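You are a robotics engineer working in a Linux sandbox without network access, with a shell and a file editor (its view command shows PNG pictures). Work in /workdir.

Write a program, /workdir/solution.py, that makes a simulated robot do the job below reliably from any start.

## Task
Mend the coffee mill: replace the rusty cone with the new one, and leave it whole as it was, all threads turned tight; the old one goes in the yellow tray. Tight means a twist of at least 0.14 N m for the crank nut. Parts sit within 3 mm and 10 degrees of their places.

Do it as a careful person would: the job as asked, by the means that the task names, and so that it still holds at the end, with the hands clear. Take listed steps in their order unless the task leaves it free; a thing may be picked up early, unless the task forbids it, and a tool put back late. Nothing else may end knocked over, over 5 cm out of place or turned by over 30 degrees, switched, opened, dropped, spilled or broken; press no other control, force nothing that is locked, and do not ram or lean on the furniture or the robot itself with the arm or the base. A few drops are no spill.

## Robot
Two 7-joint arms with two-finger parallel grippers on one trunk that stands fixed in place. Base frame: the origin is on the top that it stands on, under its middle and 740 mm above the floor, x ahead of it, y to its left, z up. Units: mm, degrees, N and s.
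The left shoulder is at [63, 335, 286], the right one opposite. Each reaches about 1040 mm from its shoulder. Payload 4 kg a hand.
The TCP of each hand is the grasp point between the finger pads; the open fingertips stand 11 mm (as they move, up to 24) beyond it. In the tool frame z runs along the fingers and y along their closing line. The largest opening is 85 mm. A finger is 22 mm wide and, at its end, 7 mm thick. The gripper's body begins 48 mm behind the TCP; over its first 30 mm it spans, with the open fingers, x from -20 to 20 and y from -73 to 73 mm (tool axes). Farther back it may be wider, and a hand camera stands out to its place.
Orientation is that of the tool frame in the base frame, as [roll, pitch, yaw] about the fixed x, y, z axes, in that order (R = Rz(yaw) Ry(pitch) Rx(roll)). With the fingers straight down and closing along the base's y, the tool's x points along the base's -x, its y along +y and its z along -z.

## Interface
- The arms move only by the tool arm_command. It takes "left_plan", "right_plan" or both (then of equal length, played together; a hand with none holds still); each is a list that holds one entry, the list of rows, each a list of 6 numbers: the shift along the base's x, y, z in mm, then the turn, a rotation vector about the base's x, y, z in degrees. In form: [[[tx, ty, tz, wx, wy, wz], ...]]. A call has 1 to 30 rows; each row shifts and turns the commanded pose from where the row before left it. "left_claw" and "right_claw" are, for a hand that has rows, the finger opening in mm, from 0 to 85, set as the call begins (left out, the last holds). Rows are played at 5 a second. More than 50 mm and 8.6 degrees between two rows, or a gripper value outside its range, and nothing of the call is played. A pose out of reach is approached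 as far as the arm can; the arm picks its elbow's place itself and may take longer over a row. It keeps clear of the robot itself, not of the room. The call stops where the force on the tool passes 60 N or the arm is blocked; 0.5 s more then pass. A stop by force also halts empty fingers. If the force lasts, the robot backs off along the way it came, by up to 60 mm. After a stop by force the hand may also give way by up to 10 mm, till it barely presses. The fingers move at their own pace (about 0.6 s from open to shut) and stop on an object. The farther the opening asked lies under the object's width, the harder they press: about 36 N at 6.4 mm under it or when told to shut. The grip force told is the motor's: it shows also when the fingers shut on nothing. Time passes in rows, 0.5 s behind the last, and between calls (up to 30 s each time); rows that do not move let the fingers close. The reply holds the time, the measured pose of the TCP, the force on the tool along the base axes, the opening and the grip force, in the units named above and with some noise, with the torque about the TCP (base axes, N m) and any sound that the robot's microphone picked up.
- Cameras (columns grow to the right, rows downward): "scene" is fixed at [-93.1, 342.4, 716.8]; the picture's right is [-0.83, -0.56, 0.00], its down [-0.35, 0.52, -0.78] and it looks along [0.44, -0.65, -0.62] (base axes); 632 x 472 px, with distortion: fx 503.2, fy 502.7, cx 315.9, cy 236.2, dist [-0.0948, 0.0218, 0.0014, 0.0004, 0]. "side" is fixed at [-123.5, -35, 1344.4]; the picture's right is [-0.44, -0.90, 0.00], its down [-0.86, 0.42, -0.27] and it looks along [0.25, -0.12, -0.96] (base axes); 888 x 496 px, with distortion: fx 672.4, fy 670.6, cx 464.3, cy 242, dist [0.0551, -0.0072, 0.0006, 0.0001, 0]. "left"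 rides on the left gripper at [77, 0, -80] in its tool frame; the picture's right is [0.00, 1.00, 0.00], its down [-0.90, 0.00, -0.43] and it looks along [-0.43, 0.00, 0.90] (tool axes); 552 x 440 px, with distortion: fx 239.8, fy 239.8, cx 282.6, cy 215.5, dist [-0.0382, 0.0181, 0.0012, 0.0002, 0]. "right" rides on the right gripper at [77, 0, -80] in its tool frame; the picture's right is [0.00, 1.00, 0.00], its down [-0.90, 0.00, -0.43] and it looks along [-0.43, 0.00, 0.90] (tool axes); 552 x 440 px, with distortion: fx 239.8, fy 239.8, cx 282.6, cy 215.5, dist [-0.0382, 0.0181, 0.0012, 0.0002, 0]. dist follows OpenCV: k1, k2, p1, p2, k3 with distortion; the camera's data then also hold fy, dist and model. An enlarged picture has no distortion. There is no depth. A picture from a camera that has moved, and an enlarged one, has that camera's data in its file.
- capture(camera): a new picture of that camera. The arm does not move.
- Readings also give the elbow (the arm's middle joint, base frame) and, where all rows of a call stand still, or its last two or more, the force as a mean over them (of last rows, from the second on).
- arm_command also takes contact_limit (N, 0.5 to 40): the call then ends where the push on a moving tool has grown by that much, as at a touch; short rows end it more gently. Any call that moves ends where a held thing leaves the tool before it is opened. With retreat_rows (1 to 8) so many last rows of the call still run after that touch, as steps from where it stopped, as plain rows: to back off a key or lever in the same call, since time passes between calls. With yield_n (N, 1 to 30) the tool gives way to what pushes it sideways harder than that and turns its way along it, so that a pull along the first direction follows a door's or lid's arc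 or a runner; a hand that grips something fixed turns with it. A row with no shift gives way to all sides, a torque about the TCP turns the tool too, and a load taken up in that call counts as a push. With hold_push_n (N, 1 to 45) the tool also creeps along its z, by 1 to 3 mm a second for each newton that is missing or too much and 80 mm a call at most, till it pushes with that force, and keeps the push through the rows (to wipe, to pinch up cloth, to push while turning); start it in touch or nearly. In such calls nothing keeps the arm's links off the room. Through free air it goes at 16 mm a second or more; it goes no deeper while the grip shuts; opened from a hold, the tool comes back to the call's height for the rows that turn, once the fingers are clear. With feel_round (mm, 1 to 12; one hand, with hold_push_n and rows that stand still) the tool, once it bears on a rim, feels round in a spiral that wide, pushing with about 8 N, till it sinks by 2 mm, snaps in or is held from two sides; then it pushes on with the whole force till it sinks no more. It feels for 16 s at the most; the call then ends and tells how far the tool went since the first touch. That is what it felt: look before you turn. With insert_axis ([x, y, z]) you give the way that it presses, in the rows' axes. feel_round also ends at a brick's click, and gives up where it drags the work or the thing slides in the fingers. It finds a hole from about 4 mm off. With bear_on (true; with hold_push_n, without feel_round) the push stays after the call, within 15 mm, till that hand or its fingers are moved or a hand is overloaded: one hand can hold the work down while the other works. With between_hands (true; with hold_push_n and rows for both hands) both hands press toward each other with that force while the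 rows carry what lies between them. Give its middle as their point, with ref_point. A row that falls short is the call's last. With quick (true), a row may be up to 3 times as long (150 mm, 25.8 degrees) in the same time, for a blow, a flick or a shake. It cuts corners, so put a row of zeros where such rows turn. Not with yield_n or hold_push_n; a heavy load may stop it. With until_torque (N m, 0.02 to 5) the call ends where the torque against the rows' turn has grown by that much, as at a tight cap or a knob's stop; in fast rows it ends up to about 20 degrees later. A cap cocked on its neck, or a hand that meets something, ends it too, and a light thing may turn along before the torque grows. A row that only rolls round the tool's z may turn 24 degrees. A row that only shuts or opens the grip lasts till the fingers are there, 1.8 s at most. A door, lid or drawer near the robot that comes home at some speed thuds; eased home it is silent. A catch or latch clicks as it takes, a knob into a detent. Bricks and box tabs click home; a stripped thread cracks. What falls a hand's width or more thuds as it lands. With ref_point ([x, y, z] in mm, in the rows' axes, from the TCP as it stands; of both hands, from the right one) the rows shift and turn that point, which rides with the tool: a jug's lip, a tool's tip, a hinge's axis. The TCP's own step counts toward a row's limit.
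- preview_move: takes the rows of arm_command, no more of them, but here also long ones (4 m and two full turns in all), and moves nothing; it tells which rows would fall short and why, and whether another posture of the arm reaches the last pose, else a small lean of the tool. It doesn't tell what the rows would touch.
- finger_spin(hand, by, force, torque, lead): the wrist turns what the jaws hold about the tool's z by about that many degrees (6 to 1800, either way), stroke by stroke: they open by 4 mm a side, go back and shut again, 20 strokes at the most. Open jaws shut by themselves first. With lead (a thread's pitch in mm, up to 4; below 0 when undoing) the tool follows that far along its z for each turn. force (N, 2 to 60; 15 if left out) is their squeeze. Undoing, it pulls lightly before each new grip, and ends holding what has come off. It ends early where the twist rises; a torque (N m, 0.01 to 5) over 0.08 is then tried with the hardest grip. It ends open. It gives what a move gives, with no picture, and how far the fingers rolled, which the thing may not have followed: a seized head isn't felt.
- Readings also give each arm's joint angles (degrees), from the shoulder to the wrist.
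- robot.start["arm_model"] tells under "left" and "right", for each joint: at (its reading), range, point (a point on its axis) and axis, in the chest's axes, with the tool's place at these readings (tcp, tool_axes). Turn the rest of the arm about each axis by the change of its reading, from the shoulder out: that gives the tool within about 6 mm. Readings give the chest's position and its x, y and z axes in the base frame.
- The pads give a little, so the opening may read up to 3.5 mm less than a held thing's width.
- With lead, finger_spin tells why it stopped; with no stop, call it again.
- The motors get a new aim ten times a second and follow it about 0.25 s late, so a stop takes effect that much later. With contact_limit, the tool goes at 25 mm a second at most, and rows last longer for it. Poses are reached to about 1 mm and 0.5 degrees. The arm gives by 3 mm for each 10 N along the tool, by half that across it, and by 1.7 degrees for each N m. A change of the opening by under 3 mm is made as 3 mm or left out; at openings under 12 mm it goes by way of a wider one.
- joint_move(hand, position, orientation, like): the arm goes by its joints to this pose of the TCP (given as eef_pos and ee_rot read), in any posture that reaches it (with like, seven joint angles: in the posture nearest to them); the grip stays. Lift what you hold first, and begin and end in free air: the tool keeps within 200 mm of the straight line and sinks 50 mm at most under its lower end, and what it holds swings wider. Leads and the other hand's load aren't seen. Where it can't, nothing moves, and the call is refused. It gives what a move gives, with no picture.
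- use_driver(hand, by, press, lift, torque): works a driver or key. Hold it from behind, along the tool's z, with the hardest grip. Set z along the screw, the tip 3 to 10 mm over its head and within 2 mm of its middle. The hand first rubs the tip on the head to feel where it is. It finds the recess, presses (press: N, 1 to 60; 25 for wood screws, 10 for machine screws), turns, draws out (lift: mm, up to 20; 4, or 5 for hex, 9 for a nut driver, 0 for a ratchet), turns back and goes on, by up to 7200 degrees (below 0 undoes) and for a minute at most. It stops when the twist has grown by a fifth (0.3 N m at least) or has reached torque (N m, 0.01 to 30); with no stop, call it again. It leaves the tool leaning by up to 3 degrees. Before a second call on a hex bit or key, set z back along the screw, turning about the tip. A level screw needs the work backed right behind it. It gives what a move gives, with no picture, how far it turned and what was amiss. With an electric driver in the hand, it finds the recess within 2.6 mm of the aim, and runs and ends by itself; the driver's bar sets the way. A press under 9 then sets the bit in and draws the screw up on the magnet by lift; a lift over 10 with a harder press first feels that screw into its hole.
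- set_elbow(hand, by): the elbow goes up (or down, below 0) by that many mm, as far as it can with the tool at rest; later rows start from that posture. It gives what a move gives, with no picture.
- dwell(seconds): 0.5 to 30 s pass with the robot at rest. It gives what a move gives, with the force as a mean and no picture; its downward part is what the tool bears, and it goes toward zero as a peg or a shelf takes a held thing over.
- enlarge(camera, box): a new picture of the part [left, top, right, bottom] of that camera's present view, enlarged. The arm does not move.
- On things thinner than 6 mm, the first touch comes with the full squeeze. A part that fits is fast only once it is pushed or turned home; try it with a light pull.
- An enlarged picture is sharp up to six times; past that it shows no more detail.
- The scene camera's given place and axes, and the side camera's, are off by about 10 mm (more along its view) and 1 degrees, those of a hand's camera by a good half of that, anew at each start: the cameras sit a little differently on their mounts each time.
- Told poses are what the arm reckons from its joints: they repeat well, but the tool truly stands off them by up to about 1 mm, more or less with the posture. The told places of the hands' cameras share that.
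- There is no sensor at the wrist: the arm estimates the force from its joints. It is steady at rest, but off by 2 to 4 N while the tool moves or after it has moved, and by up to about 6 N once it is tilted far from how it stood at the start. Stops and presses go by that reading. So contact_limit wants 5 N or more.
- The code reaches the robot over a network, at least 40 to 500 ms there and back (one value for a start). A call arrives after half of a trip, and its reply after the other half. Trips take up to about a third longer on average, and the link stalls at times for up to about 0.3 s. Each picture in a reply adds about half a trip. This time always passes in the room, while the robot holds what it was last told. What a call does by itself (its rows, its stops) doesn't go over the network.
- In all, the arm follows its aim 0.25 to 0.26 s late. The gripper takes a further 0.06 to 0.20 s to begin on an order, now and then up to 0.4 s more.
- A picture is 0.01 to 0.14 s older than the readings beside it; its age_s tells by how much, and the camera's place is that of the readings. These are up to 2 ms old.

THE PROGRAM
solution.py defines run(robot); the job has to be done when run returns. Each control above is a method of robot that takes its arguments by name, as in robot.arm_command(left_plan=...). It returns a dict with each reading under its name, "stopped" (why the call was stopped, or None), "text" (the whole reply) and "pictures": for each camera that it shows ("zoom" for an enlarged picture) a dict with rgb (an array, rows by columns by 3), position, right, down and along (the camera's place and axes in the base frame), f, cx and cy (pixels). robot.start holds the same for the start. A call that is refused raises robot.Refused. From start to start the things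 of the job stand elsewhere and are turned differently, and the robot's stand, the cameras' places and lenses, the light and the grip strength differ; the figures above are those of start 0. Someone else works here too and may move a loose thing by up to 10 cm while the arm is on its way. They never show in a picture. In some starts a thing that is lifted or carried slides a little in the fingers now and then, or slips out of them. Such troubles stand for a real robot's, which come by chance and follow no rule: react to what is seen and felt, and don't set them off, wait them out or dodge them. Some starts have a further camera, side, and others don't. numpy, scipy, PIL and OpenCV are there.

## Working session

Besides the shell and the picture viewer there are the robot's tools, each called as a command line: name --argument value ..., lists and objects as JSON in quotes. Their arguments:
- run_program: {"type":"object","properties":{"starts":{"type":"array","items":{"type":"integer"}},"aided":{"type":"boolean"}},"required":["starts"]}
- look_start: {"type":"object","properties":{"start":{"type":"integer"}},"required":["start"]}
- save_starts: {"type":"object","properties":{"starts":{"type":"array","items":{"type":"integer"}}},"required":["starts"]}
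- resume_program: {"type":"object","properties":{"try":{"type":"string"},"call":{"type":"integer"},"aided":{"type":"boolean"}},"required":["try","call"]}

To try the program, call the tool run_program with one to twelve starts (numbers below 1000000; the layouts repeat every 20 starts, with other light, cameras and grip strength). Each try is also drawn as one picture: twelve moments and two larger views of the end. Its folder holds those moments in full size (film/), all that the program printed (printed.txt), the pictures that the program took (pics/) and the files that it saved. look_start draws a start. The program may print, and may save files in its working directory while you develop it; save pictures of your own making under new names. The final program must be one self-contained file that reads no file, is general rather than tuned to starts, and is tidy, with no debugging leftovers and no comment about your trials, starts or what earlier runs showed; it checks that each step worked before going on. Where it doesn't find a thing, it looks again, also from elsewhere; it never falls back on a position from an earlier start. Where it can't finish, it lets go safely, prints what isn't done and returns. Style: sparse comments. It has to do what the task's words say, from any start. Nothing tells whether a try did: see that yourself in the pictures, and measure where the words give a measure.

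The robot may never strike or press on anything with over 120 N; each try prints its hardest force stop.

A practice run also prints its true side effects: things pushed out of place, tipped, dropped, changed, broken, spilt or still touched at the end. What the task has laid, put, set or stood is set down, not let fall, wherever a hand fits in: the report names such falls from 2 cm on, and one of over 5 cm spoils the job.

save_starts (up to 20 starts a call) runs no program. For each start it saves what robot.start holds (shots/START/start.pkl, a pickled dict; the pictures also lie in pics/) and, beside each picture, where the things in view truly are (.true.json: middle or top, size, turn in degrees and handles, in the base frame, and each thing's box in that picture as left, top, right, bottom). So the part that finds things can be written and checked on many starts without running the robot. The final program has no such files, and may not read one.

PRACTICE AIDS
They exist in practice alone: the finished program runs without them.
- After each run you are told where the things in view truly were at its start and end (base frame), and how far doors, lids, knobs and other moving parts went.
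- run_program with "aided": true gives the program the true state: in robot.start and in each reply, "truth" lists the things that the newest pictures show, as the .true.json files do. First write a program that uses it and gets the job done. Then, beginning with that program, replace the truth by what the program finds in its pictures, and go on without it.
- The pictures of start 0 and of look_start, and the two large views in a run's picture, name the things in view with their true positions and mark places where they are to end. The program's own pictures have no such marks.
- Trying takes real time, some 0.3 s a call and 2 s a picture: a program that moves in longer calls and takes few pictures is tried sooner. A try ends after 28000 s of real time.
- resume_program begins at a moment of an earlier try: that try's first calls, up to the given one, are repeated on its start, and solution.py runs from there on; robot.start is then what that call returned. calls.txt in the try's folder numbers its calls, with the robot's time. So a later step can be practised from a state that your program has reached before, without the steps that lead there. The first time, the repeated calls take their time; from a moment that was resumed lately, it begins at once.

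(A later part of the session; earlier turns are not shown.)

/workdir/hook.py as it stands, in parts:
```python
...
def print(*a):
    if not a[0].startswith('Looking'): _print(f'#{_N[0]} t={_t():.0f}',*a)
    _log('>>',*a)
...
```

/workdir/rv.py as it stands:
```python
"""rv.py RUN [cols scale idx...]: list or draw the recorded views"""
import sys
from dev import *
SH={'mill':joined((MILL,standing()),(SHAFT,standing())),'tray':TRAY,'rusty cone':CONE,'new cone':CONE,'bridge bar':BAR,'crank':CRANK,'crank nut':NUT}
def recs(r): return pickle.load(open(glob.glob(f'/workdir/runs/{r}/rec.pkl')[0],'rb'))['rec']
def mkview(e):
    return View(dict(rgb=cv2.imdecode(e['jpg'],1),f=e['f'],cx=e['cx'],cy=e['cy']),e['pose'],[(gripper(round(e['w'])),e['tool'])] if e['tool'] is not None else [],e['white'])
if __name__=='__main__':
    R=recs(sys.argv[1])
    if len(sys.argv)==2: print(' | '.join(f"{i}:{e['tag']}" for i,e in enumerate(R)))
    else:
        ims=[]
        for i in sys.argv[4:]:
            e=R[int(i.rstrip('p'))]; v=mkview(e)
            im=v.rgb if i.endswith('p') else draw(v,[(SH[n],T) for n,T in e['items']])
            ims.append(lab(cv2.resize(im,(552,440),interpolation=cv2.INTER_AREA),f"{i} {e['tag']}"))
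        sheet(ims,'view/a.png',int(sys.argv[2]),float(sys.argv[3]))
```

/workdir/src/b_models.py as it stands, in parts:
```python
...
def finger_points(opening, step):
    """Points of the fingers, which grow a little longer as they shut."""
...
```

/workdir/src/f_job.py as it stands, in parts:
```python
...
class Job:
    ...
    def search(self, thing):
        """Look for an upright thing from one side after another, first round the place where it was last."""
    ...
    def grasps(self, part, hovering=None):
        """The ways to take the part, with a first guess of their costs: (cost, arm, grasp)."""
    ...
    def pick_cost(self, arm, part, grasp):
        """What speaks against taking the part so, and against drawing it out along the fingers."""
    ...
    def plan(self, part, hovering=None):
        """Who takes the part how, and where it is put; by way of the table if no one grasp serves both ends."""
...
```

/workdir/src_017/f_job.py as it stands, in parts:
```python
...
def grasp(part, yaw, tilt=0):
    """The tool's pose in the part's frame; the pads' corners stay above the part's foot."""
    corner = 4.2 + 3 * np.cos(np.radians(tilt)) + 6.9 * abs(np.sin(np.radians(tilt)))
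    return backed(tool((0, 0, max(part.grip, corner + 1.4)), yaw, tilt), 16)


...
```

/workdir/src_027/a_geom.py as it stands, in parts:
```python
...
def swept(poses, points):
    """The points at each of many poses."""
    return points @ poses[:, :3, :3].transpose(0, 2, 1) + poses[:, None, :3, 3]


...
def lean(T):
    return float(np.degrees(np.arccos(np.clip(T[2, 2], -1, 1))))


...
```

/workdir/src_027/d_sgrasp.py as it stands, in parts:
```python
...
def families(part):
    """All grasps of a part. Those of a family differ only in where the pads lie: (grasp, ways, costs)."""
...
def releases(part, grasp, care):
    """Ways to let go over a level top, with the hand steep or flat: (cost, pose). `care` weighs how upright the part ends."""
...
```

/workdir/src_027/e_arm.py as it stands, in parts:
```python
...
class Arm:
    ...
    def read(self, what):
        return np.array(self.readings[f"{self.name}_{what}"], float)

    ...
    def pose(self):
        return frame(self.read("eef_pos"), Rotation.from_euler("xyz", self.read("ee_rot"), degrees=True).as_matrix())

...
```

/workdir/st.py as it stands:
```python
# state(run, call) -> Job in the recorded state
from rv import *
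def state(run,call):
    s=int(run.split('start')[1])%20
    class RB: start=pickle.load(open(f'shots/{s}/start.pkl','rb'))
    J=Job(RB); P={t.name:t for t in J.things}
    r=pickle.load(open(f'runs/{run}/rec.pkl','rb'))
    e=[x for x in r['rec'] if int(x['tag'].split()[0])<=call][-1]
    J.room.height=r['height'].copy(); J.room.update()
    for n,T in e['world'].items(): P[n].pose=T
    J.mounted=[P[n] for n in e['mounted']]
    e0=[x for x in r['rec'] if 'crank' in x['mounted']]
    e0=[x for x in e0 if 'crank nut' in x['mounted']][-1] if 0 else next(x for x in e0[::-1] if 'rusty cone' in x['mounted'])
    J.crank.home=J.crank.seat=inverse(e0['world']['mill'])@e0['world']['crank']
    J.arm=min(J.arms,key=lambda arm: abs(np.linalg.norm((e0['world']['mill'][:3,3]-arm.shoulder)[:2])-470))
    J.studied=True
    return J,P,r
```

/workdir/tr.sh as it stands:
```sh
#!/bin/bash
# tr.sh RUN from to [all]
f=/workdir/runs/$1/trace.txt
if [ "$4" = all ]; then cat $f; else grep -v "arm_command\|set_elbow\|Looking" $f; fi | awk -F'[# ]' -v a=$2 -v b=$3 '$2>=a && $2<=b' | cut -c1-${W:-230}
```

```bash
cd /workdir; W=215 ./tr.sh 029_start38 280 800 | grep -v "preview\|examine mill" | cut -c1-215 | head -90
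```

```text
#284 t=466 plan bridge bar (216.4,108.1,82.6 y-33.7 l0.0) right kind (0, 0, 180) at [-0.1  0.  15.9] w 18 33 picktilt 0 aside (516.4,-171.9,0.0 y-140.0 l0.0) puttilt 0
#286 t=468 FORCED DROP bridge bar (238.3,80.6,145.6 y-41.6 l0.0)
#288 t=470 >> Trouble: the bridge bar slipped out of the fingers.
#297 t=477 hunt bridge bar 0.00 460 (246.2,165.5,63.3 y-22.6 l97.4) [251.2 172.8  62.1] TRUE [198.0, 26.0, 12.0] y-37.0 t113
#304 t=488 hunt bridge bar 0.93 473 (202.5,32.2,14.2 y-37.2 l111.9) [197.3  25.7  10.8] TRUE [198.0, 26.0, 12.0] y-37.0 t113
#311 t=504 hunt bridge bar 1.06 518 (202.6,31.5,12.8 y-37.1 l110.7) [197.4  25.    9.6] TRUE [198.0, 26.0, 12.0] y-37.0 t113
#311 t=504 plan bridge bar (202.6,31.5,15.4 y-37.1 l110.7) left kind (5, 180, 1) at [ 0.   0.  19.2] w 14 22 picktilt 21 aside (158.5,-38.0,10.4 y-160.5 l46.2) puttilt 44
#319 t=538 relook bridge bar [  0.7  629.94] (202.5,32.9,16.5 y-37.0 l112.6) TRUE [198.0, 26.0, 12.0] y-37.0 t113
#319 t=538 plan bridge bar (202.5,32.9,16.5 y-37.0 l112.6) left kind (5, 180, 1) at [ 0.   0.  19.2] w 14 22 picktilt 23 aside (158.5,-38.0,10.4 y-160.5 l46.2) puttilt 44
#323 t=543 relook bridge bar [  0.72 629.77] (202.8,33.0,16.6 y-37.0 l114.0) TRUE [198.0, 26.0, 12.0] y-37.0 t113
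#328 t=552 plan bridge bar (202.8,33.0,16.6 y-37.0 l114.0) left kind (5, 180, 1) at [ 0.1  0.  19.2] w 14 22 picktilt 25 aside (158.4,-37.9,10.2 y-160.6 l45.8) puttilt 44
#334 t=563 hold bridge bar ok=True q=0.75 shift [ 0.27 -0.07  0.4 ] turn [ 0.5  0.5 -0.4] (158.0,-36.9,44.5 y-160.0 l46.2) TRUE [156.0, -31.0, 51.0] y-160.0 t46
#354 t=594 hunt bridge bar 0.00 528 (153.7,-26.2,8.3 y-158.9 l90.0) [150.5 -17.9   8.3] TRUE [150.0, -17.0, 9.0] y-159.0 t90
#364 t=617 hunt bridge bar 0.81 528 (154.1,-26.7,14.0 y22.7 l83.0) [150.8 -18.5  15.1] TRUE [150.0, -17.0, 9.0] y-159.0 t90
#375 t=645 hunt bridge bar 0.98 533 (153.7,-24.3,9.9 y21.3 l89.5) [150.4 -16.   10. ] TRUE [150.0, -17.0, 9.0] y-159.0 t90
#375 t=645 plan rusty cone (216.4,108.1,48.6 y-33.7 l0.0) right kind (0, 0, 0) at [ 0.   0.  16.1] w 17.5 32 picktilt 0 tray (368.9,-116.8,4.0 y-121.6 l0.0) puttilt 0
#378 t=661 plan rusty cone (217.2,108.0,48.8 y-33.9 l0.0) right kind (0, 0, 0) at [ 0.   0.  16.1] w 17.5 32 picktilt 0 tray (368.9,-116.8,4.0 y-121.6 l0.0) puttilt 0
#388 t=674 plan rusty cone (217.0,108.1,49.0 y-34.0 l0.0) right kind (0, 0, 0) at [ 0.2  0.  15.6] w 17.5 32 picktilt 0 tray (368.9,-116.8,4.0 y-121.6 l0.0) puttilt 0
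#391 t=679 examine tray q=0.62 col=0.90 (370.8,-119.0,-0.0 y133.4 l0.0) from (368.6,-117.2,-0.0 y133.4 l0.0) TRUE [371.0, -118.0, 4.0] y-47.0 tNone
#393 t=680 hold rusty cone ok=True q=0.54 shift [-0.06  0.04  0.05] turn [-0.1  0.1 -0. ] (371.1,-118.7,39.0 y-121.5 l0.1) TRUE [372.0, -118.0, 56.0] y-121.0 t0
#398 t=686 examine rusty cone q=0.62 col=0.86 (371.9,-119.6,4.0 y-123.1 l0.0) from (371.1,-118.6,4.0 y-121.6 l0.0) TRUE [372.0, -118.0, 21.0] y-121.0 t0
#398 t=686 plan new cone (319.5,11.1,-0.0 y56.6 l0.0) right kind (0, 0, 0) at [ 0.   0.  16.1] w 17.5 32 picktilt 0 mill (217.0,108.1,49.0 y126.0 l0.0) puttilt 0
#401 t=692 examine new cone q=0.47 col=0.95 (322.6,9.7,-0.0 y56.6 l0.0) from (319.5,11.1,-0.0 y56.6 l0.0) TRUE [322.0, 11.0, 17.0] y99.0 t0
#401 t=692 plan new cone (322.6,9.7,-0.0 y56.6 l0.0) right kind (0, 0, 0) at [ 0.   0.  16.1] w 17.5 32 picktilt 0 mill (217.0,108.1,49.0 y126.0 l0.0) puttilt 0
#407 t=698 examine new cone q=0.46 col=0.95 (322.6,9.6,0.0 y56.5 l0.0) from (322.6,9.7,-0.0 y56.6 l0.0) TRUE [322.0, 11.0, 17.0] y99.0 t0
#412 t=704 plan new cone (322.6,9.6,0.0 y56.5 l0.0) right kind (0, 0, 0) at [ 0.1  0.  16. ] w 17.5 32 picktilt 0 mill (217.0,108.1,49.0 y166.0 l0.0) puttilt 0
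#417 t=712 hold new cone ok=True q=0.46 shift [-0.13  0.    0.17] turn [ 0.   1.1 -0.3] (218.3,108.3,137.0 y166.6 l1.0) TRUE [218.0, 107.0, 153.0] y-151.0 t0
#422 t=722 examine new cone q=0.57 col=0.94 (217.1,107.7,48.7 y-157.5 l0.0) from (216.8,108.4,48.7 y166.2 l0.0) TRUE [217.0, 108.0, 67.0] y-156.0 t0
#422 t=722 plan bridge bar (153.7,-24.3,9.9 y-158.7 l89.5) right kind (5, 170, 0) at [ 0.   0.  16.2] w 14 29 picktilt 10 aside (338.0,2.4,12.5 y-162.2 l43.5) puttilt 49
#425 t=729 relook bridge bar [  0.71 632.91] (153.2,-26.1,9.1 y-158.8 l90.4) TRUE [150.0, -17.0, 9.0] y-159.0 t90
#425 t=729 plan bridge bar (153.2,-26.1,9.1 y-158.8 l90.4) right kind (5, 170, 0) at [-0.   0.  17.7] w 14 29 picktilt 10 aside (338.0,2.4,12.5 y-162.2 l43.5) puttilt 49
#429 t=732 relook bridge bar [  0.7  632.83] (153.1,-26.1,9.1 y-158.8 l90.7) TRUE [150.0, -17.0, 9.0] y-159.0 t90
#434 t=740 plan bridge bar (153.1,-26.1,9.1 y-158.8 l90.7) right kind (5, 170, 0) at [-0.5 -0.  18.1] w 14 29 picktilt 10 aside (338.0,2.4,12.6 y-162.2 l43.6) puttilt 49
#440 t=747 hold bridge bar ok=True q=0.65 shift [ 0.55 -0.03  0.66] turn [-0.1 -0.1 -0. ] (338.2,3.5,47.0 y-162.0 l43.8) TRUE [337.0, 10.0, 54.0] y-162.0 t43
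#452 t=763 hunt bridge bar 0.00 534 (334.6,15.5,16.5 y-163.9 l113.2) [332.2  23.3  13. ] TRUE [332.0, 24.0, 9.0] y-163.0 t90
#459 t=775 hunt bridge bar 0.82 534 (332.4,18.3,12.9 y16.7 l82.0) [329.9  26.8  14.1] TRUE [332.0, 24.0, 9.0] y-163.0 t90
#467 t=791 hunt bridge bar 1.26 545 (333.7,14.7,6.8 y16.7 l90.3) [331.1  23.2   6.7] TRUE [332.0, 24.0, 9.0] y-163.0 t90
#467 t=791 plan bridge bar (333.7,14.7,9.2 y-163.3 l90.3) right kind (2, 180, 0) at [ 0.   0.  16.1] w 17.8 33 picktilt 0 aside (340.3,3.4,13.6 y-141.1 l43.3) puttilt 47
#470 t=811 relook bridge bar [7.2000e-01 8.0325e+02] (333.7,14.5,9.2 y-163.3 l90.7) TRUE [332.0, 24.0, 9.0] y-163.0 t90
#470 t=811 plan bridge bar (333.7,14.5,9.2 y-163.3 l90.7) right kind (2, 180, 0) at [ 0.   0.  16.1] w 17.8 33 picktilt 1 aside (340.3,3.4,13.6 y-141.1 l43.3) puttilt 47
#476 t=816 relook bridge bar [6.6000e-01 6.7717e+02] (333.7,14.6,9.2 y-163.3 l90.4) TRUE [332.0, 24.0, 9.0] y-163.0 t90
#482 t=826 plan bridge bar (333.7,14.6,9.2 y-163.3 l90.4) right kind (2, 180, 0) at [-0.   0.  15.9] w 17.8 33 picktilt 0 aside (340.3,3.4,13.8 y-141.2 l43.6) puttilt 47
#488 t=832 hold bridge bar ok=True q=0.76 shift [0.36 0.22 0.64] turn [-0.7  0.5 -0.1] (341.2,4.1,48.0 y-141.7 l44.0) TRUE [337.0, 9.0, 55.0] y-141.0 t43
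#500 t=848 hunt bridge bar 0.00 545 (335.1,10.8,20.9 y-137.7 l107.4) [329.7  17.4  18.2] TRUE [331.0, 17.0, 9.0] y-141.0 t90
#507 t=860 hunt bridge bar 0.87 545 (335.7,8.4,13.3 y-140.9 l107.3) [330.3  15.   10.6] TRUE [331.0, 17.0, 9.0] y-141.0 t90
#515 t=876 hunt bridge bar 1.08 545 (335.4,9.1,7.8 y38.6 l91.7) [329.8  16.1   7.6] TRUE [331.0, 17.0, 9.0] y-141.0 t90
#515 t=876 plan bridge bar (335.4,9.1,11.3 y-141.4 l91.7) right kind (6, 190, 0) at [ 0.   0.  16.2] w 14 29 picktilt 8 aside (340.7,3.4,14.3 y-140.5 l46.1) puttilt 45
#518 t=894 relook bridge bar [6.900e-01 6.926e+02] (335.7,8.7,9.3 y-140.8 l89.9) TRUE [331.0, 17.0, 9.0] y-141.0 t90
#518 t=894 plan bridge bar (335.7,8.7,9.3 y-140.8 l89.9) right kind (5, 180, 0) at [ 0.   0.  16.2] w 14 29 picktilt 0 aside (340.3,23.4,12.2 y-141.1 l43.3) puttilt 47
#522 t=898 relook bridge bar [  0.67 598.96] (335.6,8.9,9.4 y-140.8 l90.3) TRUE [331.0, 17.0, 9.0] y-141.0 t90
#529 t=908 plan bridge bar (335.6,8.9,9.4 y-140.8 l90.3) right kind (5, 180, 0) at [ 0.2  0.  15.8] w 14 29 picktilt 0 aside (340.3,23.4,12.3 y-141.2 l43.2) puttilt 47
#535 t=913 hold bridge bar ok=True q=0.66 shift [0.9  0.18 1.52] turn [-0.1 -0.2 -0. ] (340.9,24.9,46.8 y-141.2 l43.2) TRUE [338.0, 30.0, 54.0] y-142.0 t43
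#547 t=929 hunt bridge bar 0.00 553 (331.5,31.4,20.9 y36.7 l112.1) [326.3  37.7  17.6] TRUE [328.0, 37.0, 9.0] y-141.0 t90
#554 t=942 hunt bridge bar 0.86 553 (328.6,36.5,19.1 y39.4 l154.1) [326.2  39.4  11.1] TRUE [328.0, 37.0, 9.0] y-141.0 t90
#562 t=960 hunt bridge bar 0.99 553 (333.3,30.6,9.5 y-139.3 l91.8) [327.5  37.4   9.2] TRUE [328.0, 37.0, 9.0] y-141.0 t90
#562 t=960 plan bridge bar (333.3,30.6,12.4 y-139.3 l91.8) right kind (6, 190, 0) at [ 0.   0.  16.2] w 14 29 picktilt 13 aside (340.7,3.4,14.3 y-140.5 l46.1) puttilt 45
#565 t=978 relook bridge bar [6.3000e-01 6.9704e+02] (333.8,29.6,9.4 y-140.6 l89.9) TRUE [328.0, 37.0, 9.0] y-141.0 t90
#565 t=978 plan bridge bar (333.8,29.6,9.4 y-140.6 l89.9) right kind (6, 190, 0) at [-0.   0.  17.6] w 14 29 picktilt 10 aside (340.7,3.4,13.3 y-140.5 l46.1) puttilt 45
#569 t=981 relook bridge bar [  0.71 636.29] (333.8,29.5,9.4 y-140.6 l90.1) TRUE [328.0, 37.0, 9.0] y-141.0 t90
#575 t=990 plan bridge bar (333.8,29.5,9.4 y-140.6 l90.1) right kind (6, 190, 0) at [ 0.3  0.  17.6] w 14 29 picktilt 10 aside (340.7,3.3,13.5 y-140.7 l46.4) puttilt 45
#581 t=997 hold bridge bar ok=True q=0.66 shift [0.58 0.18 1.75] turn [ 0.1  5.4 -0.2] (339.8,6.3,44.8 y-144.4 l46.1) TRUE [336.0, 12.0, 51.0] y-145.0 t46
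#593 t=1013 hunt bridge bar 0.00 555 (332.8,9.0,14.4 y39.3 l104.9) [327.4  15.7  12.1] TRUE [330.0, 18.0, 9.0] y-141.0 t90
#600 t=1025 hunt bridge bar 0.87 555 (335.2,10.2,12.6 y-141.2 l106.5) [329.8  16.9  10.1] TRUE [330.0, 18.0, 9.0] y-141.0 t90
#608 t=1041 hunt bridge bar 0.92 555 (334.3,12.0,11.4 y38.9 l95.7) [328.7  18.9  10.6] TRUE [330.0, 18.0, 9.0] y-141.0 t90
#608 t=1041 plan bridge bar (334.3,12.0,11.4 y-141.1 l95.7) right kind (2, 170, 0) at [-0.   0.  17.6] w 17.8 33 picktilt 12 aside (338.0,2.4,13.7 y-162.2 l43.5) puttilt 49
#611 t=1059 relook bridge bar [5.0000e-01 7.2989e+02] (335.1,10.3,9.5 y-141.1 l90.4) TRUE [330.0, 18.0, 9.0] y-141.0 t90
#611 t=1059 plan bridge bar (335.1,10.3,9.5 y-141.1 l90.4) right kind (2, 180, 0) at [ 0.   0.  16.1] w 17.8 33 picktilt 1 aside (340.3,3.4,13.6 y-141.1 l43.3) puttilt 47
#615 t=1065 relook bridge bar [6.5000e-01 6.7734e+02] (335.0,10.3,9.4 y-141.2 l90.1) TRUE [330.0, 18.0, 9.0] y-141.0 t90
#621 t=1074 plan bridge bar (335.0,10.3,9.4 y-141.2 l90.1) right kind (2, 180, 0) at [ 0.1  0.  15.5] w 17.8 33 picktilt 1 aside (340.3,3.5,14.1 y-141.1 l43.2) puttilt 47
#626 t=1078 hold bridge bar ok=True q=0.74 shift [0.36 0.23 0.66] turn [-0.5  0.7 -0.1] (340.0,4.1,48.3 y-141.6 l43.8) TRUE [336.0, 9.0, 55.0] y-141.0 t43
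#638 t=1094 hunt bridge bar 0.00 561 (333.0,9.8,17.2 y-138.9 l107.0) [327.6  16.3  14.6] TRUE [329.0, 18.0, 9.0] y-141.0 t90
#645 t=1106 hunt bridge bar 0.87 561 (334.4,9.5,13.3 y-140.6 l106.1) [329.   16.1  10.9] TRUE [329.0, 18.0, 9.0] y-141.0 t90
#653 t=1123 hunt bridge bar 0.83 561 (334.6,9.7,13.1 y39.5 l107.1) [329.2  16.2  10.5] TRUE [329.0, 18.0, 9.0] y-141.0 t90
#664 t=1153 hunt bridge bar 1.20 620 (334.4,10.0,7.2 y39.6 l90.4) [328.8  16.9   7.2] TRUE [329.0, 18.0, 9.0] y-141.0 t90
#664 t=1153 plan bridge bar (334.4,10.0,9.3 y-140.4 l90.4) right kind (2, 170, 0) at [-0.   0.  17.6] w 17.8 33 picktilt 10 aside (338.0,2.4,13.7 y-162.2 l43.5) puttilt 49
#671 t=1186 relook bridge bar [6.8000e-01 8.0115e+02] (334.6,9.7,9.3 y-140.4 l91.0) TRUE [329.0, 18.0, 9.0] y-141.0 t90
#671 t=1186 plan bridge bar (334.6,9.7,9.3 y-140.4 l91.0) right kind (2, 170, 0) at [-0.   0.  17.6] w 17.8 33 picktilt 10 aside (338.0,2.4,13.7 y-162.2 l43.5) puttilt 49
#675 t=1190 relook bridge bar [6.4000e-01 6.6576e+02] (334.5,9.9,9.3 y-140.3 l90.6) TRUE [329.0, 18.0, 9.0] y-141.0 t90
#680 t=1198 plan bridge bar (334.5,9.9,9.3 y-140.3 l90.6) right kind (2, 170, 0) at [-0.5 -0.  17.9] w 17.8 33 picktilt 10 aside (338.1,2.4,13.6 y-162.2 l43.8) puttilt 49
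#686 t=1205 hold bridge bar ok=True q=0.72 shift [0.61 0.32 0.85] turn [-0.8  0.1  0.2] (338.6,3.4,48.0 y-162.4 l44.3) TRUE [338.0, 10.0, 55.0] y-163.0 t43
#698 t=1220 hunt bridge bar 0.00 621 (335.5,13.8,8.7 y-161.7 l92.3) [332.7  22.3   8.3] TRUE [333.0, 23.0, 9.0] y-162.0 t90
#705 t=1232 hunt bridge bar 1.27 621 (335.5,13.4,7.1 y17.9 l89.9) [332.8  21.9   7.1] TRUE [333.0, 23.0, 9.0] y-162.0 t90
#705 t=1232 plan bridge bar (335.5,13.4,9.1 y-162.1 l89.9) right kind (6, 190, 0) at [-0.   0.  17.6] w 14 29 picktilt 10 aside (340.7,3.4,13.3 y-140.5 l46.1) puttilt 45
#708 t=1244 relook bridge bar [  0.7  636.89] (335.7,13.0,9.1 y-162.2 l90.0) TRUE [333.0, 23.0, 9.0] y-162.0 t90
#708 t=1244 plan bridge bar (335.7,13.0,9.1 y-162.2 l90.0) right kind (6, 190, 0) at [-0.   0.  17.6] w 14 29 picktilt 10 aside (340.7,3.4,13.3 y-140.5 l46.1) puttilt 45
#712 t=1247 relook bridge bar [  0.72 634.09] (335.6,13.2,9.2 y-162.1 l90.0) TRUE [333.0, 23.0, 9.0] y-162.0 t90
#718 t=1257 plan bridge bar (335.6,13.2,9.2 y-162.1 l90.0) right kind (6, 190, 0) at [ 0.2 -0.  17.4] w 14 29 picktilt 10 aside (340.7,3.3,13.6 y-140.6 l46.2) puttilt 45
#724 t=1265 hold bridge bar ok=True q=0.74 shift [ 0.05 -0.04  0.08] turn [-0.   0.1 -0.2] (341.1,3.1,48.3 y-140.5 l46.2) TRUE [337.0, 9.0, 54.0] y-141.0 t46
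#736 t=1280 hunt bridge bar 0.00 621 (333.7,10.6,12.9 y-138.7 l103.7) [328.1  17.3  10.8] TRUE [328.0, 19.0, 9.0] y-140.0 t90
#743 t=1291 hunt bridge bar 1.20 621 (333.7,11.4,7.4 y-140.0 l89.1) [328.   18.2   7.5] TRUE [328.0, 19.0, 9.0] y-140.0 t90
```

```bash
cd /workdir; cat > /tmp/t.py <<'EOF'
import re,glob
for f in sorted(glob.glob('runs/0[12]*/trace.txt')):
    L=open(f).read().split('\n'); plan=None
    for i,l in enumerate(L):
        if ' plan bridge bar' in l: plan=l
        m=re.search(r'hold bridge bar .* l([\d.]+)\) TRUE .* t(\d+)',l)
        if m and float(m.group(1))>12:
            nx=next((x for x in L[i+1:] if re.search(r'(hunt|examine|relook) bridge bar',x)),'')
            k=re.search(r'kind (\(.*?\)) at (\[.*?\])',plan); pt=re.search(r'puttilt (\d+)',plan)
            print(f.split('/')[1],l.split()[0],'lean',m.group(1),'->',nx.split()[-1] if nx else None,k and k.group(1),k and k.group(2),pt and pt.group(1))
EOF
python /tmp/t.py | awk '$1!="029_start38" || NR%4==0'; W=230 ./tr.sh 029_start38 440 448 all
```

```text
020_start7 #249 lean 43.1 -> t0 (2, 160, 0) [ 0.3  0.  19.4] 49
023_start13 #421 lean 43.7 -> t90 (5, 180, 0) [ 0.3 -0.  16.5] 47
023_start13 #474 lean 43.1 -> t0 (1, 270, 0) [10.5  0.  16.4] 47
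027_start78 #342 lean 47.9 -> t0 (1, 80, 0) [-10.9  -0.   18.9] 33
028_start58 #234 lean 133.0 -> t90 (3, 170, 0) [ 0.3  0.  18.8] 49
028_start58 #317 lean 44.1 -> t90 (2, 160, 0) [ 0.7 -0.  18.1] 49
028_start58 #353 lean 44.2 -> t90 (5, 170, 0) [ 0.   0.  18.3] 49
028_start58 #391 lean 40.3 -> t90 (6, 180, 0) [-0.1  0.  16.4] 50
028_start58 #427 lean 43.7 -> t90 (2, 180, 0) [ 0.2 -0.  16.5] 47
028_start58 #462 lean 41.1 -> t90 (5, 160, 0) [ 0.3 -0.  18.4] 55
028_start58 #499 lean 44.0 -> t0 (6, 160, 0) [ 0.1  0.  18.4] 49
029_start38 #334 lean 46.2 -> t90 (5, 180, 1) [ 0.1  0.  19.2] 44
029_start38 #581 lean 46.1 -> t90 (6, 190, 0) [ 0.3  0.  17.6] 45
029_start38 #762 lean 43.6 -> t90 (5, 170, 0) [-0.3  0.  17. ] 49
029_start38 #957 lean 43.4 -> t90 (6, 0, 0) [-0.6  0.  15.6] 47
029_start38 #1176 lean 43.0 -> t90 (2, 10, 1) [-0.3  0.  16. ] 48
029_start38 #1439 lean 136.1 -> t180 (3, 190, 0) [ 0.4  0.  14. ] 45
029_start38 #1619 lean 40.6 -> t90 (5, 160, 0) [-0.2 -0.  17.2] 55
029_start38 #1937 lean 41.5 -> t0 (5, 200, 1) [-0.3 -0.  18.8] 51
#440 t=747 hold bridge bar ok=True q=0.65 shift [ 0.55 -0.03  0.66] turn [-0.1 -0.1 -0. ] (338.2,3.5,47.0 y-162.0 l43.8) TRUE [337.0, 10.0, 54.0] y-162.0 t43
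#441 t=747    arm_command right {'right_plan': 1} [319.2, -12.7, 62.7] [-132.2, 12.3, 25.3] F [1.5, -2.9, -1.4] M 0.07 w 14.0 el [378.1, -285.9, 558.0] q7 45.7  []
#442 t=748    arm_command right {'right_plan': 8, 'contact_limit': 6} [318.9, -12.6, 32.4] [-132.3, 12.3, 25.3] F [0.0, -2.3, 0.3] M 0.07 w 14.0 el [397.1, -285.0, 533.0] q7 48.9  []
#443 t=751    arm_command right {'right_plan': 1, 'right_claw': 22.0} [318.8, -11.9, 34.4] [-132.1, 12.0, 25.4] F [0.2, -1.0, 3.0] M 0.17 w 22.0 el [396.9, -286.1, 534.0] q7 49.3  []
#444 t=752    arm_command right {'right_plan': 8} [329.5, -27.6, 34.0] [-132.1, 12.0, 25.4] F [-1.5, 0.0, 5.8] M -0.09 w 22.0 el [398.0, -294.9, 533.7] q7 49.1  []
#445 t=754    arm_command right {'right_plan': 14} [362.1, -71.7, 77.8] [-131.9, 12.1, 25.2] F [2.3, -4.0, -0.9] M -0.06 w 22.4 el [376.0, -316.9, 563.9] q7 45.3  []
#445 t=757 >> Looking for the bridge bar.
#447 t=757    arm_command right {'right_plan': 24, 'right_claw': 85.0} [344.2, 37.0, 145.3] [179.9, 0.1, 75.2] F [1.7, -2.1, -0.3] M 0.21 w 85.2 el [217.1, -178.0, 644.8] q7 17.1  []
```

```bash
cd /workdir; cat > /tmp/t.py <<'EOF'
from st import *
J,P,r=state('029_start38',470)
print(P['bridge bar'].pose.round(2))
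part=J.bar
for g,ways,costs in families(part):
    if g.kind[0]==1:
        poses=part.pose@ways
        if poses[0,2,2]<0: print(g.kind,round(180-lean(poses[0])),[swept(poses,finger_points(o,7))[...,2].min(1).round(1) for o in (33,26)],costs.round(1))
for c,a,g in J.grasps(part):
    if g.kind[0]==1: print(round(c),a.name,g.kind,round(J.pick_cost(a,part,g)),[(round(cc),round(lean(l)),round(180-lean(l@g.way))) for cc,l in releases(part,g,1.0)])
p=J.plan(part); print(p.grasp.kind,[(round(cc),round(lean(l)),round(180-lean(l@p.grasp.way))) for cc,l in releases(part,p.grasp,1.0)])
EOF
python /tmp/t.py; W=230 ./tr.sh 027_start78 325 350 all | cut -c1-200
```

```text
[[-9.6000e-01 -0.0000e+00 -2.9000e-01  3.3372e+02]
 [-2.9000e-01  1.0000e-02  9.6000e-01  1.4490e+01]
 [ 0.0000e+00  1.0000e+00 -1.0000e-02  9.2200e+00]
 [ 0.0000e+00  0.0000e+00  0.0000e+00  1.0000e+00]]
(1, 270, 0) 1 [array([ 1.8,  3.3,  4.8, -1.2]), array([ 1.7,  3.2,  4.7, -1.3])] [14.7 15.4 16.2 16.2]
(1, 270, 1) 1 [array([ 1.8,  3.3,  4.8, -1.2]), array([ 1.7,  3.2,  4.7, -1.3])] [14.7 15.4 16.2 16.2]
(1, 280, 0) 11 [array([2.2]), array([2.2])] [16.2]
(1, 280, 1) 11 [array([2.2]), array([2.2])] [16.2]
(1, 290, 0) 21 [array([-0.2]), array([-0.2])] [16.2]
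(1, 290, 1) 21 [array([-0.2]), array([-0.2])] [16.2]
(1, 300, 0) 31 [array([-2.3]), array([-2.3])] [16.2]
(1, 300, 1) 31 [array([-2.3]), array([-2.3])] [16.2]
(1, 310, 0) 41 [array([-4.3]), array([-4.3])] [16.2]
(1, 310, 1) 41 [array([-4.3]), array([-4.3])] [16.2]
(1, 320, 0) 51 [array([-6.5]), array([-6.6])] [16.2]
(1, 320, 1) 51 [array([-6.5]), array([-6.6])] [16.2]
(1, 330, 0) 61 [array([-8.3]), array([-8.3])] [16.2]
(1, 330, 1) 61 [array([-8.3]), array([-8.3])] [16.2]
28 left (1, 270, 0) 1013 [(118, 90, 0), (55, 53, 37), (19, 43, 47)]
39 left (1, 280, 0) 1051 [(119, 80, 0), (18, 43, 37)]
39 left (1, 280, 1) 1051 [(21, 36, 44), (119, 80, 0), (27, 45, 36)]
26 right (1, 270, 0) 1042 [(118, 90, 0), (55, 53, 37), (19, 43, 47)]
17 right (1, 270, 1) 1002 [(118, 90, 0), (27, 44, 46), (65, 55, 36)]
18 right (1, 280, 1) 1000 [(21, 36, 44), (119, 80, 0), (27, 45, 36)]
(5, 170, 0) [(121, 86, 11), (57, 44, 49), (91, 54, 39)]
#325 t=487 relook bridge bar [5.4000e-01 8.3282e+02] (490.1,-154.4,9.9 y61.7 l90.6) TRUE [484.0, -150.0, 9.0] y-118.0 t90
#325 t=487 plan bridge bar (490.1,-154.4,9.9 y61.7 l90.6) right kind (1, 80, 0) at [-11.   -0.   19.1] w 17.8 33 picktilt 11 aside (610.8,-168.4,6.9 y-119.9 l47.1) puttilt 33
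#326 t=487    arm_command right {'right_plan': 1, 'right_claw': 33.0} [453.9, -134.8, 95.5] [-179.9, 10.5, 151.5] F [0.8, -0.1, -1.9] M -0.19 w 33.3 el [258.1, -239.0, 645.9] q7 98.2  []
#327 t=488    arm_command right {'right_plan': 2} [460.1, -138.4, 54.2] [-179.9, 10.4, 151.6] F [-0.3, 0.8, -1.4] M -0.01 w 33.3 el [285.1, -221.0, 625.1] q7 95.7  []
#328 t=489 relook bridge bar [5.1000e-01 5.8215e+02] (490.1,-154.2,10.0 y61.7 l90.9) TRUE [484.0, -150.0, 9.0] y-118.0 t90
#329 t=489    arm_command right {'right_plan': 1} [460.2, -139.1, 54.2] [-180.0, 11.0, 151.5] F [-0.6, 0.8, -1.7] M -0.02 w 33.3 el [283.0, -219.1, 625.0] q7 94.8  []
#330 t=490    arm_command right {'right_plan': 1} [460.3, -137.9, 54.3] [-180.0, 11.0, 151.5] F [-1.2, 0.4, -1.0] M -0.05 w 33.3 el [283.0, -219.1, 625.0] q7 94.8  []
#331 t=491    arm_command right {'right_plan': 8, 'contact_limit': 10} [464.9, -140.3, 26.8] [-180.0, 10.9, 151.5] F [-1.5, 1.4, -0.1] M -0.04 w 33.3 el [300.0, -206.0, 609.0] q7 93.2  []
#332 t=494    arm_command right {'right_plan': 1} [464.9, -140.2, 27.2] [-180.0, 11.0, 151.5] F [-1.5, 1.3, 0.0] M -0.03 w 33.3 el [299.0, -206.1, 609.1] q7 93.2  []
#333 t=494    arm_command right {'right_plan': 1} [464.8, -140.0, 26.2] [-180.0, 11.0, 151.5] F [-1.0, 1.8, -0.7] M -0.07 w 33.3 el [300.0, -204.9, 608.1] q7 93.1  []
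#334 t=495    arm_command right {'right_plan': 1, 'right_claw': 0.0} [464.8, -140.1, 26.2] [-180.0, 11.0, 151.5] F [-1.0, 1.3, -0.7] M -0.08 w 17.9 el [300.0, -204.9, 608.1] q7 93.0  []
#335 t=496    arm_command right {'right_plan': 14, 'contact_limit': 14} [456.6, -134.1, 81.0] [179.9, 10.9, 151.5] F [-0.6, 0.3, -3.7] M -0.29 w 17.9 el [268.1, -232.1, 638.0] q7 95.8  []
#335 t=500 plan bridge bar (490.1,-154.2,10.0 y61.7 l90.9) right kind (1, 80, 0) at [-10.9  -0.   18.9] w 17.8 33 picktilt 11 aside (610.8,-168.4,6.9 y-119.9 l47.1) puttilt 33
#337 t=500    arm_command right {'right_plan': 30} [606.3, -173.6, 106.9] [174.4, -31.2, -19.1] F [0.0, 0.3, -2.7] M -0.3 w 17.9 el [218.9, -54.1, 560.9] q7 -30.6  []
#338 t=507    arm_command right {'right_plan': 5} [619.0, -173.6, 108.4] [179.8, -33.0, -29.6] F [-1.0, 1.2, -2.8] M -0.26 w 17.9 el [219.9, -43.9, 550.2] q7 -37.0  []
#339 t=508    set_elbow right {'by': 200} [619.2, -173.8, 108.5] [179.8, -33.0, -29.6] F [-0.4, 0.8, -1.7] M -0.19 w 17.9 el [274.0, -154.1, 602.9] q7 -91.2  ['right hand out of reach, approached as f
#341 t=512    arm_command right {'right_plan': 2} [619.3, -172.3, 73.3] [179.7, -33.0, -30.0] F [-0.6, 2.3, -3.2] M -0.31 w 17.9 el [284.9, -131.1, 580.9] q7 -94.8  []
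#342 t=513 hold bridge bar ok=True q=0.57 shift [-0.28  0.02 -0.02] turn [-0.1 -0.9  0.2] (610.5,-167.4,41.5 y-120.1 l47.9) TRUE [617.0, -170.0, 46.0] y60.0 t46
#343 t=513    arm_command right {'right_plan': 1} [618.8, -172.1, 69.2] [179.9, -33.5, -30.1] F [0.0, 1.5, -2.8] M -0.26 w 17.9 el [284.1, -124.9, 576.9] q7 -96.1  []
#344 t=514    arm_command right {'right_plan': 8, 'contact_limit': 6} [619.6, -172.3, 39.9] [179.9, -33.6, -30.1] F [0.2, -0.2, 0.7] M -0.12 w 17.9 el [292.0, -105.3, 555.1] q7 -98.9  []
#345 t=517    arm_command right {'right_plan': 1, 'right_claw': 26.0} [619.4, -172.2, 39.8] [179.9, -33.5, -30.2] F [-0.6, 0.5, -0.8] M -0.11 w 26.9 el [293.0, -106.9, 556.1] q7 -98.7  []
#346 t=519    arm_command right {'right_plan': 14} [585.4, -152.6, 96.7] [179.6, -33.6, -29.9] F [-0.1, 0.5, -2.6] M -0.29 w 26.9 el [249.0, -122.0, 599.2] q7 -96.9  []
#346 t=522 >> Looking for the bridge bar.
#348 t=522    arm_command right {'right_plan': 16, 'right_claw': 85.0} [609.9, -175.9, 148.7] [-179.8, -14.9, 30.0] F [0.2, 0.9, 0.8] M -0.05 w 85.1 el [320.9, -369.0, 613.1] q7 -4.2  []
```

```bash
cd /workdir; cat > /tmp/t.py <<'EOF'
import re,glob
out=[]
for f in sorted(glob.glob('runs/02*/trace.txt')):
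    L=open(f).read().split('\n'); plan=None
    for i,l in enumerate(L):
        if ' plan ' in l: plan=l
        m=re.search(r'hold (.*) ok=True .* l([\d.]+)\) TRUE .* t(\d+)',l)
        if m and float(m.group(2))>12 and m.group(1)!='bridge bar' and ' aside ' in plan:
            nx=next((x for x in L[i+1:] if re.search(r'(hunt|examine|relook) '+m.group(1)+r' [q\d\[]',x)),'')
            k=re.search(r'l([\d.]+)\) \w+ kind (\(.*?\)) at (\[.*?\])',plan); pt=re.search(r'puttilt (\d+)',plan)
            out.append(' '.join(map(str,[m.group(1),f.split('/')[1],l.split()[0],'from',k.group(1),'lean',m.group(2),'->',nx.split()[-1] if nx else None,k.group(2),k.group(3),pt.group(1)])))
print('\n'.join(sorted(out)))
EOF
python /tmp/t.py
```

```text
crank 020_start1 #247 from 76.6 lean 24.3 -> t2 (4, 70, 0) [ 0.3 -0.  16.1] 46
crank 020_start3 #389 from 77.1 lean 45.2 -> None (2, 0, 1) [ 6.8 -0.2  9.6] 59
crank 020_start3 #397 from 77.1 lean 44.3 -> None (2, 0, 1) [ 7.  -0.2  9.3] 59
crank 020_start3 #405 from 77.1 lean 44.7 -> None (2, 0, 1) [ 7.3 -0.2  9. ] 59
crank 020_start3 #413 from 77.1 lean 44.5 -> None (2, 0, 1) [ 7.7 -0.1  8.7] 59
crank 020_start3 #422 from 77.1 lean 44.5 -> None (2, 0, 1) [ 7.6 -0.1  8.6] 59
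crank 020_start6 #242 from 131.3 lean 37.5 -> t77 (2, 190, 0) [-0.4 -0.  24.8] 57
crank 020_start6 #430 from 77.1 lean 31.1 -> t77 (2, 160, 0) [-0.7  0.  19.4] 59
crank 020_start6 #496 from 66.9 lean 34.3 -> t77 (2, 170, 1) [ 1.  -0.5 27.6] 60
crank 020_start6 #553 from 78.3 lean 37.5 -> t77 (2, 180, 0) [-0.1  0.  18.7] 57
crank 020_start6 #706 from 79.0 lean 23.2 -> t2 (4, 290, 0) [-4.4 -0.  16.5] 47
crank 023_start1 #244 from 76.7 lean 91.0 -> t77 (2, 190, 0) [ 0.1 -0.  18.5] 8
crank 023_start1 #514 from 77.2 lean 13.8 -> t2 (4, 300, 0) [ 0.2  0.  16.2] 47
crank 023_start13 #230 from 77.2 lean 76.7 -> t77 (4, 80, 0) [ 0.4 -0.  16.1] 4
crank 023_start13 #559 from 76.0 lean 13.4 -> t2 (4, 50, 1) [-0.5 -0.  15.9] 37
crank 023_start9 #236 from 76.6 lean 89.1 -> t77 (2, 20, 1) [-0.5  0.  21.1] 22
crank 029_start25 #224 from 76.1 lean 64.4 -> t77 (4, 310, 1) [-0.  -0.  16.5] 14
crank 029_start25 #409 from 76.6 lean 79.7 -> t77 (4, 280, 0) [ 0.7  0.  16.3] 0
crank 029_start25 #460 from 79.8 lean 13.4 -> t2 (4, 300, 0) [-0.1  0.  15.6] 47
crank 029_start38 #242 from 159.8 lean 122.7 -> t77 (3, 220, 0) [-0.5 -0.  15.9] 55
crank 029_start57 #228 from 77.2 lean 91.6 -> t77 (2, 160, 0) [ 0.3 -0.  20.4] 22
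crank 029_start57 #439 from 76.3 lean 14.7 -> t2 (4, 300, 0) [ 0.1  0.  16.6] 47
crank 029_start81 #231 from 74.0 lean 15.7 -> t2 (4, 300, 0) [ 0.3  0.  16.1] 47
crank nut 020_start0 #201 from 178.7 lean 154.2 -> t180 (0, 170, 0) [-0.2  0.  18.2] 16
crank nut 020_start5 #349 from 88.9 lean 96.1 -> None (0, 260, 0) [-4.  -0.  20.5] 41
crank nut 020_start7 #496 from 90.7 lean 69.9 -> None (0, 70, 0) [ 8.7 -0.  15.9] 44
crank nut 021_start51 #393 from 89.5 lean 34.2 -> t0 (0, 290, 0) [ 0.1 -0.  18.7] 39
crank nut 023_start0 #216 from 91.0 lean 27.7 -> t0 (0, 60, 0) [ 3.3 -0.  20.5] 33
crank nut 023_start0 #224 from 91.0 lean 53.3 -> t0 (0, 60, 0) [ 3.6  0.  20.4] 8
crank nut 023_start12 #195 from 41.0 lean 21.7 -> t0 (0, 310, 0) [ 0.4  0.  17.9] 29
crank nut 023_start8 #194 from 158.6 lean 107.6 -> t90 (0, 140, 0) [ 8.2  0.  20.5] 33
crank nut 023_start8 #522 from 90.3 lean 21.1 -> t0 (0, 50, 0) [-0.  0. 22.] 24
crank nut 028_start53 #248 from 88.6 lean 43.5 -> t0 (0, 280, 0) [-0.1  0.  16.8] 37
new cone 023_start14 #319 from 0.0 lean 27.2 -> t0 (0, 320, 0) [-0.2 -0.  16.9] 14
new cone 023_start8 #362 from 105.9 lean 51.7 -> t106 (1, 270, 0) [-8.3  0.  18.9] 39
new cone 023_start8 #409 from 105.7 lean 46.7 -> t0 (0, 260, 0) [ 0.3  0.  19.9] 53
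```

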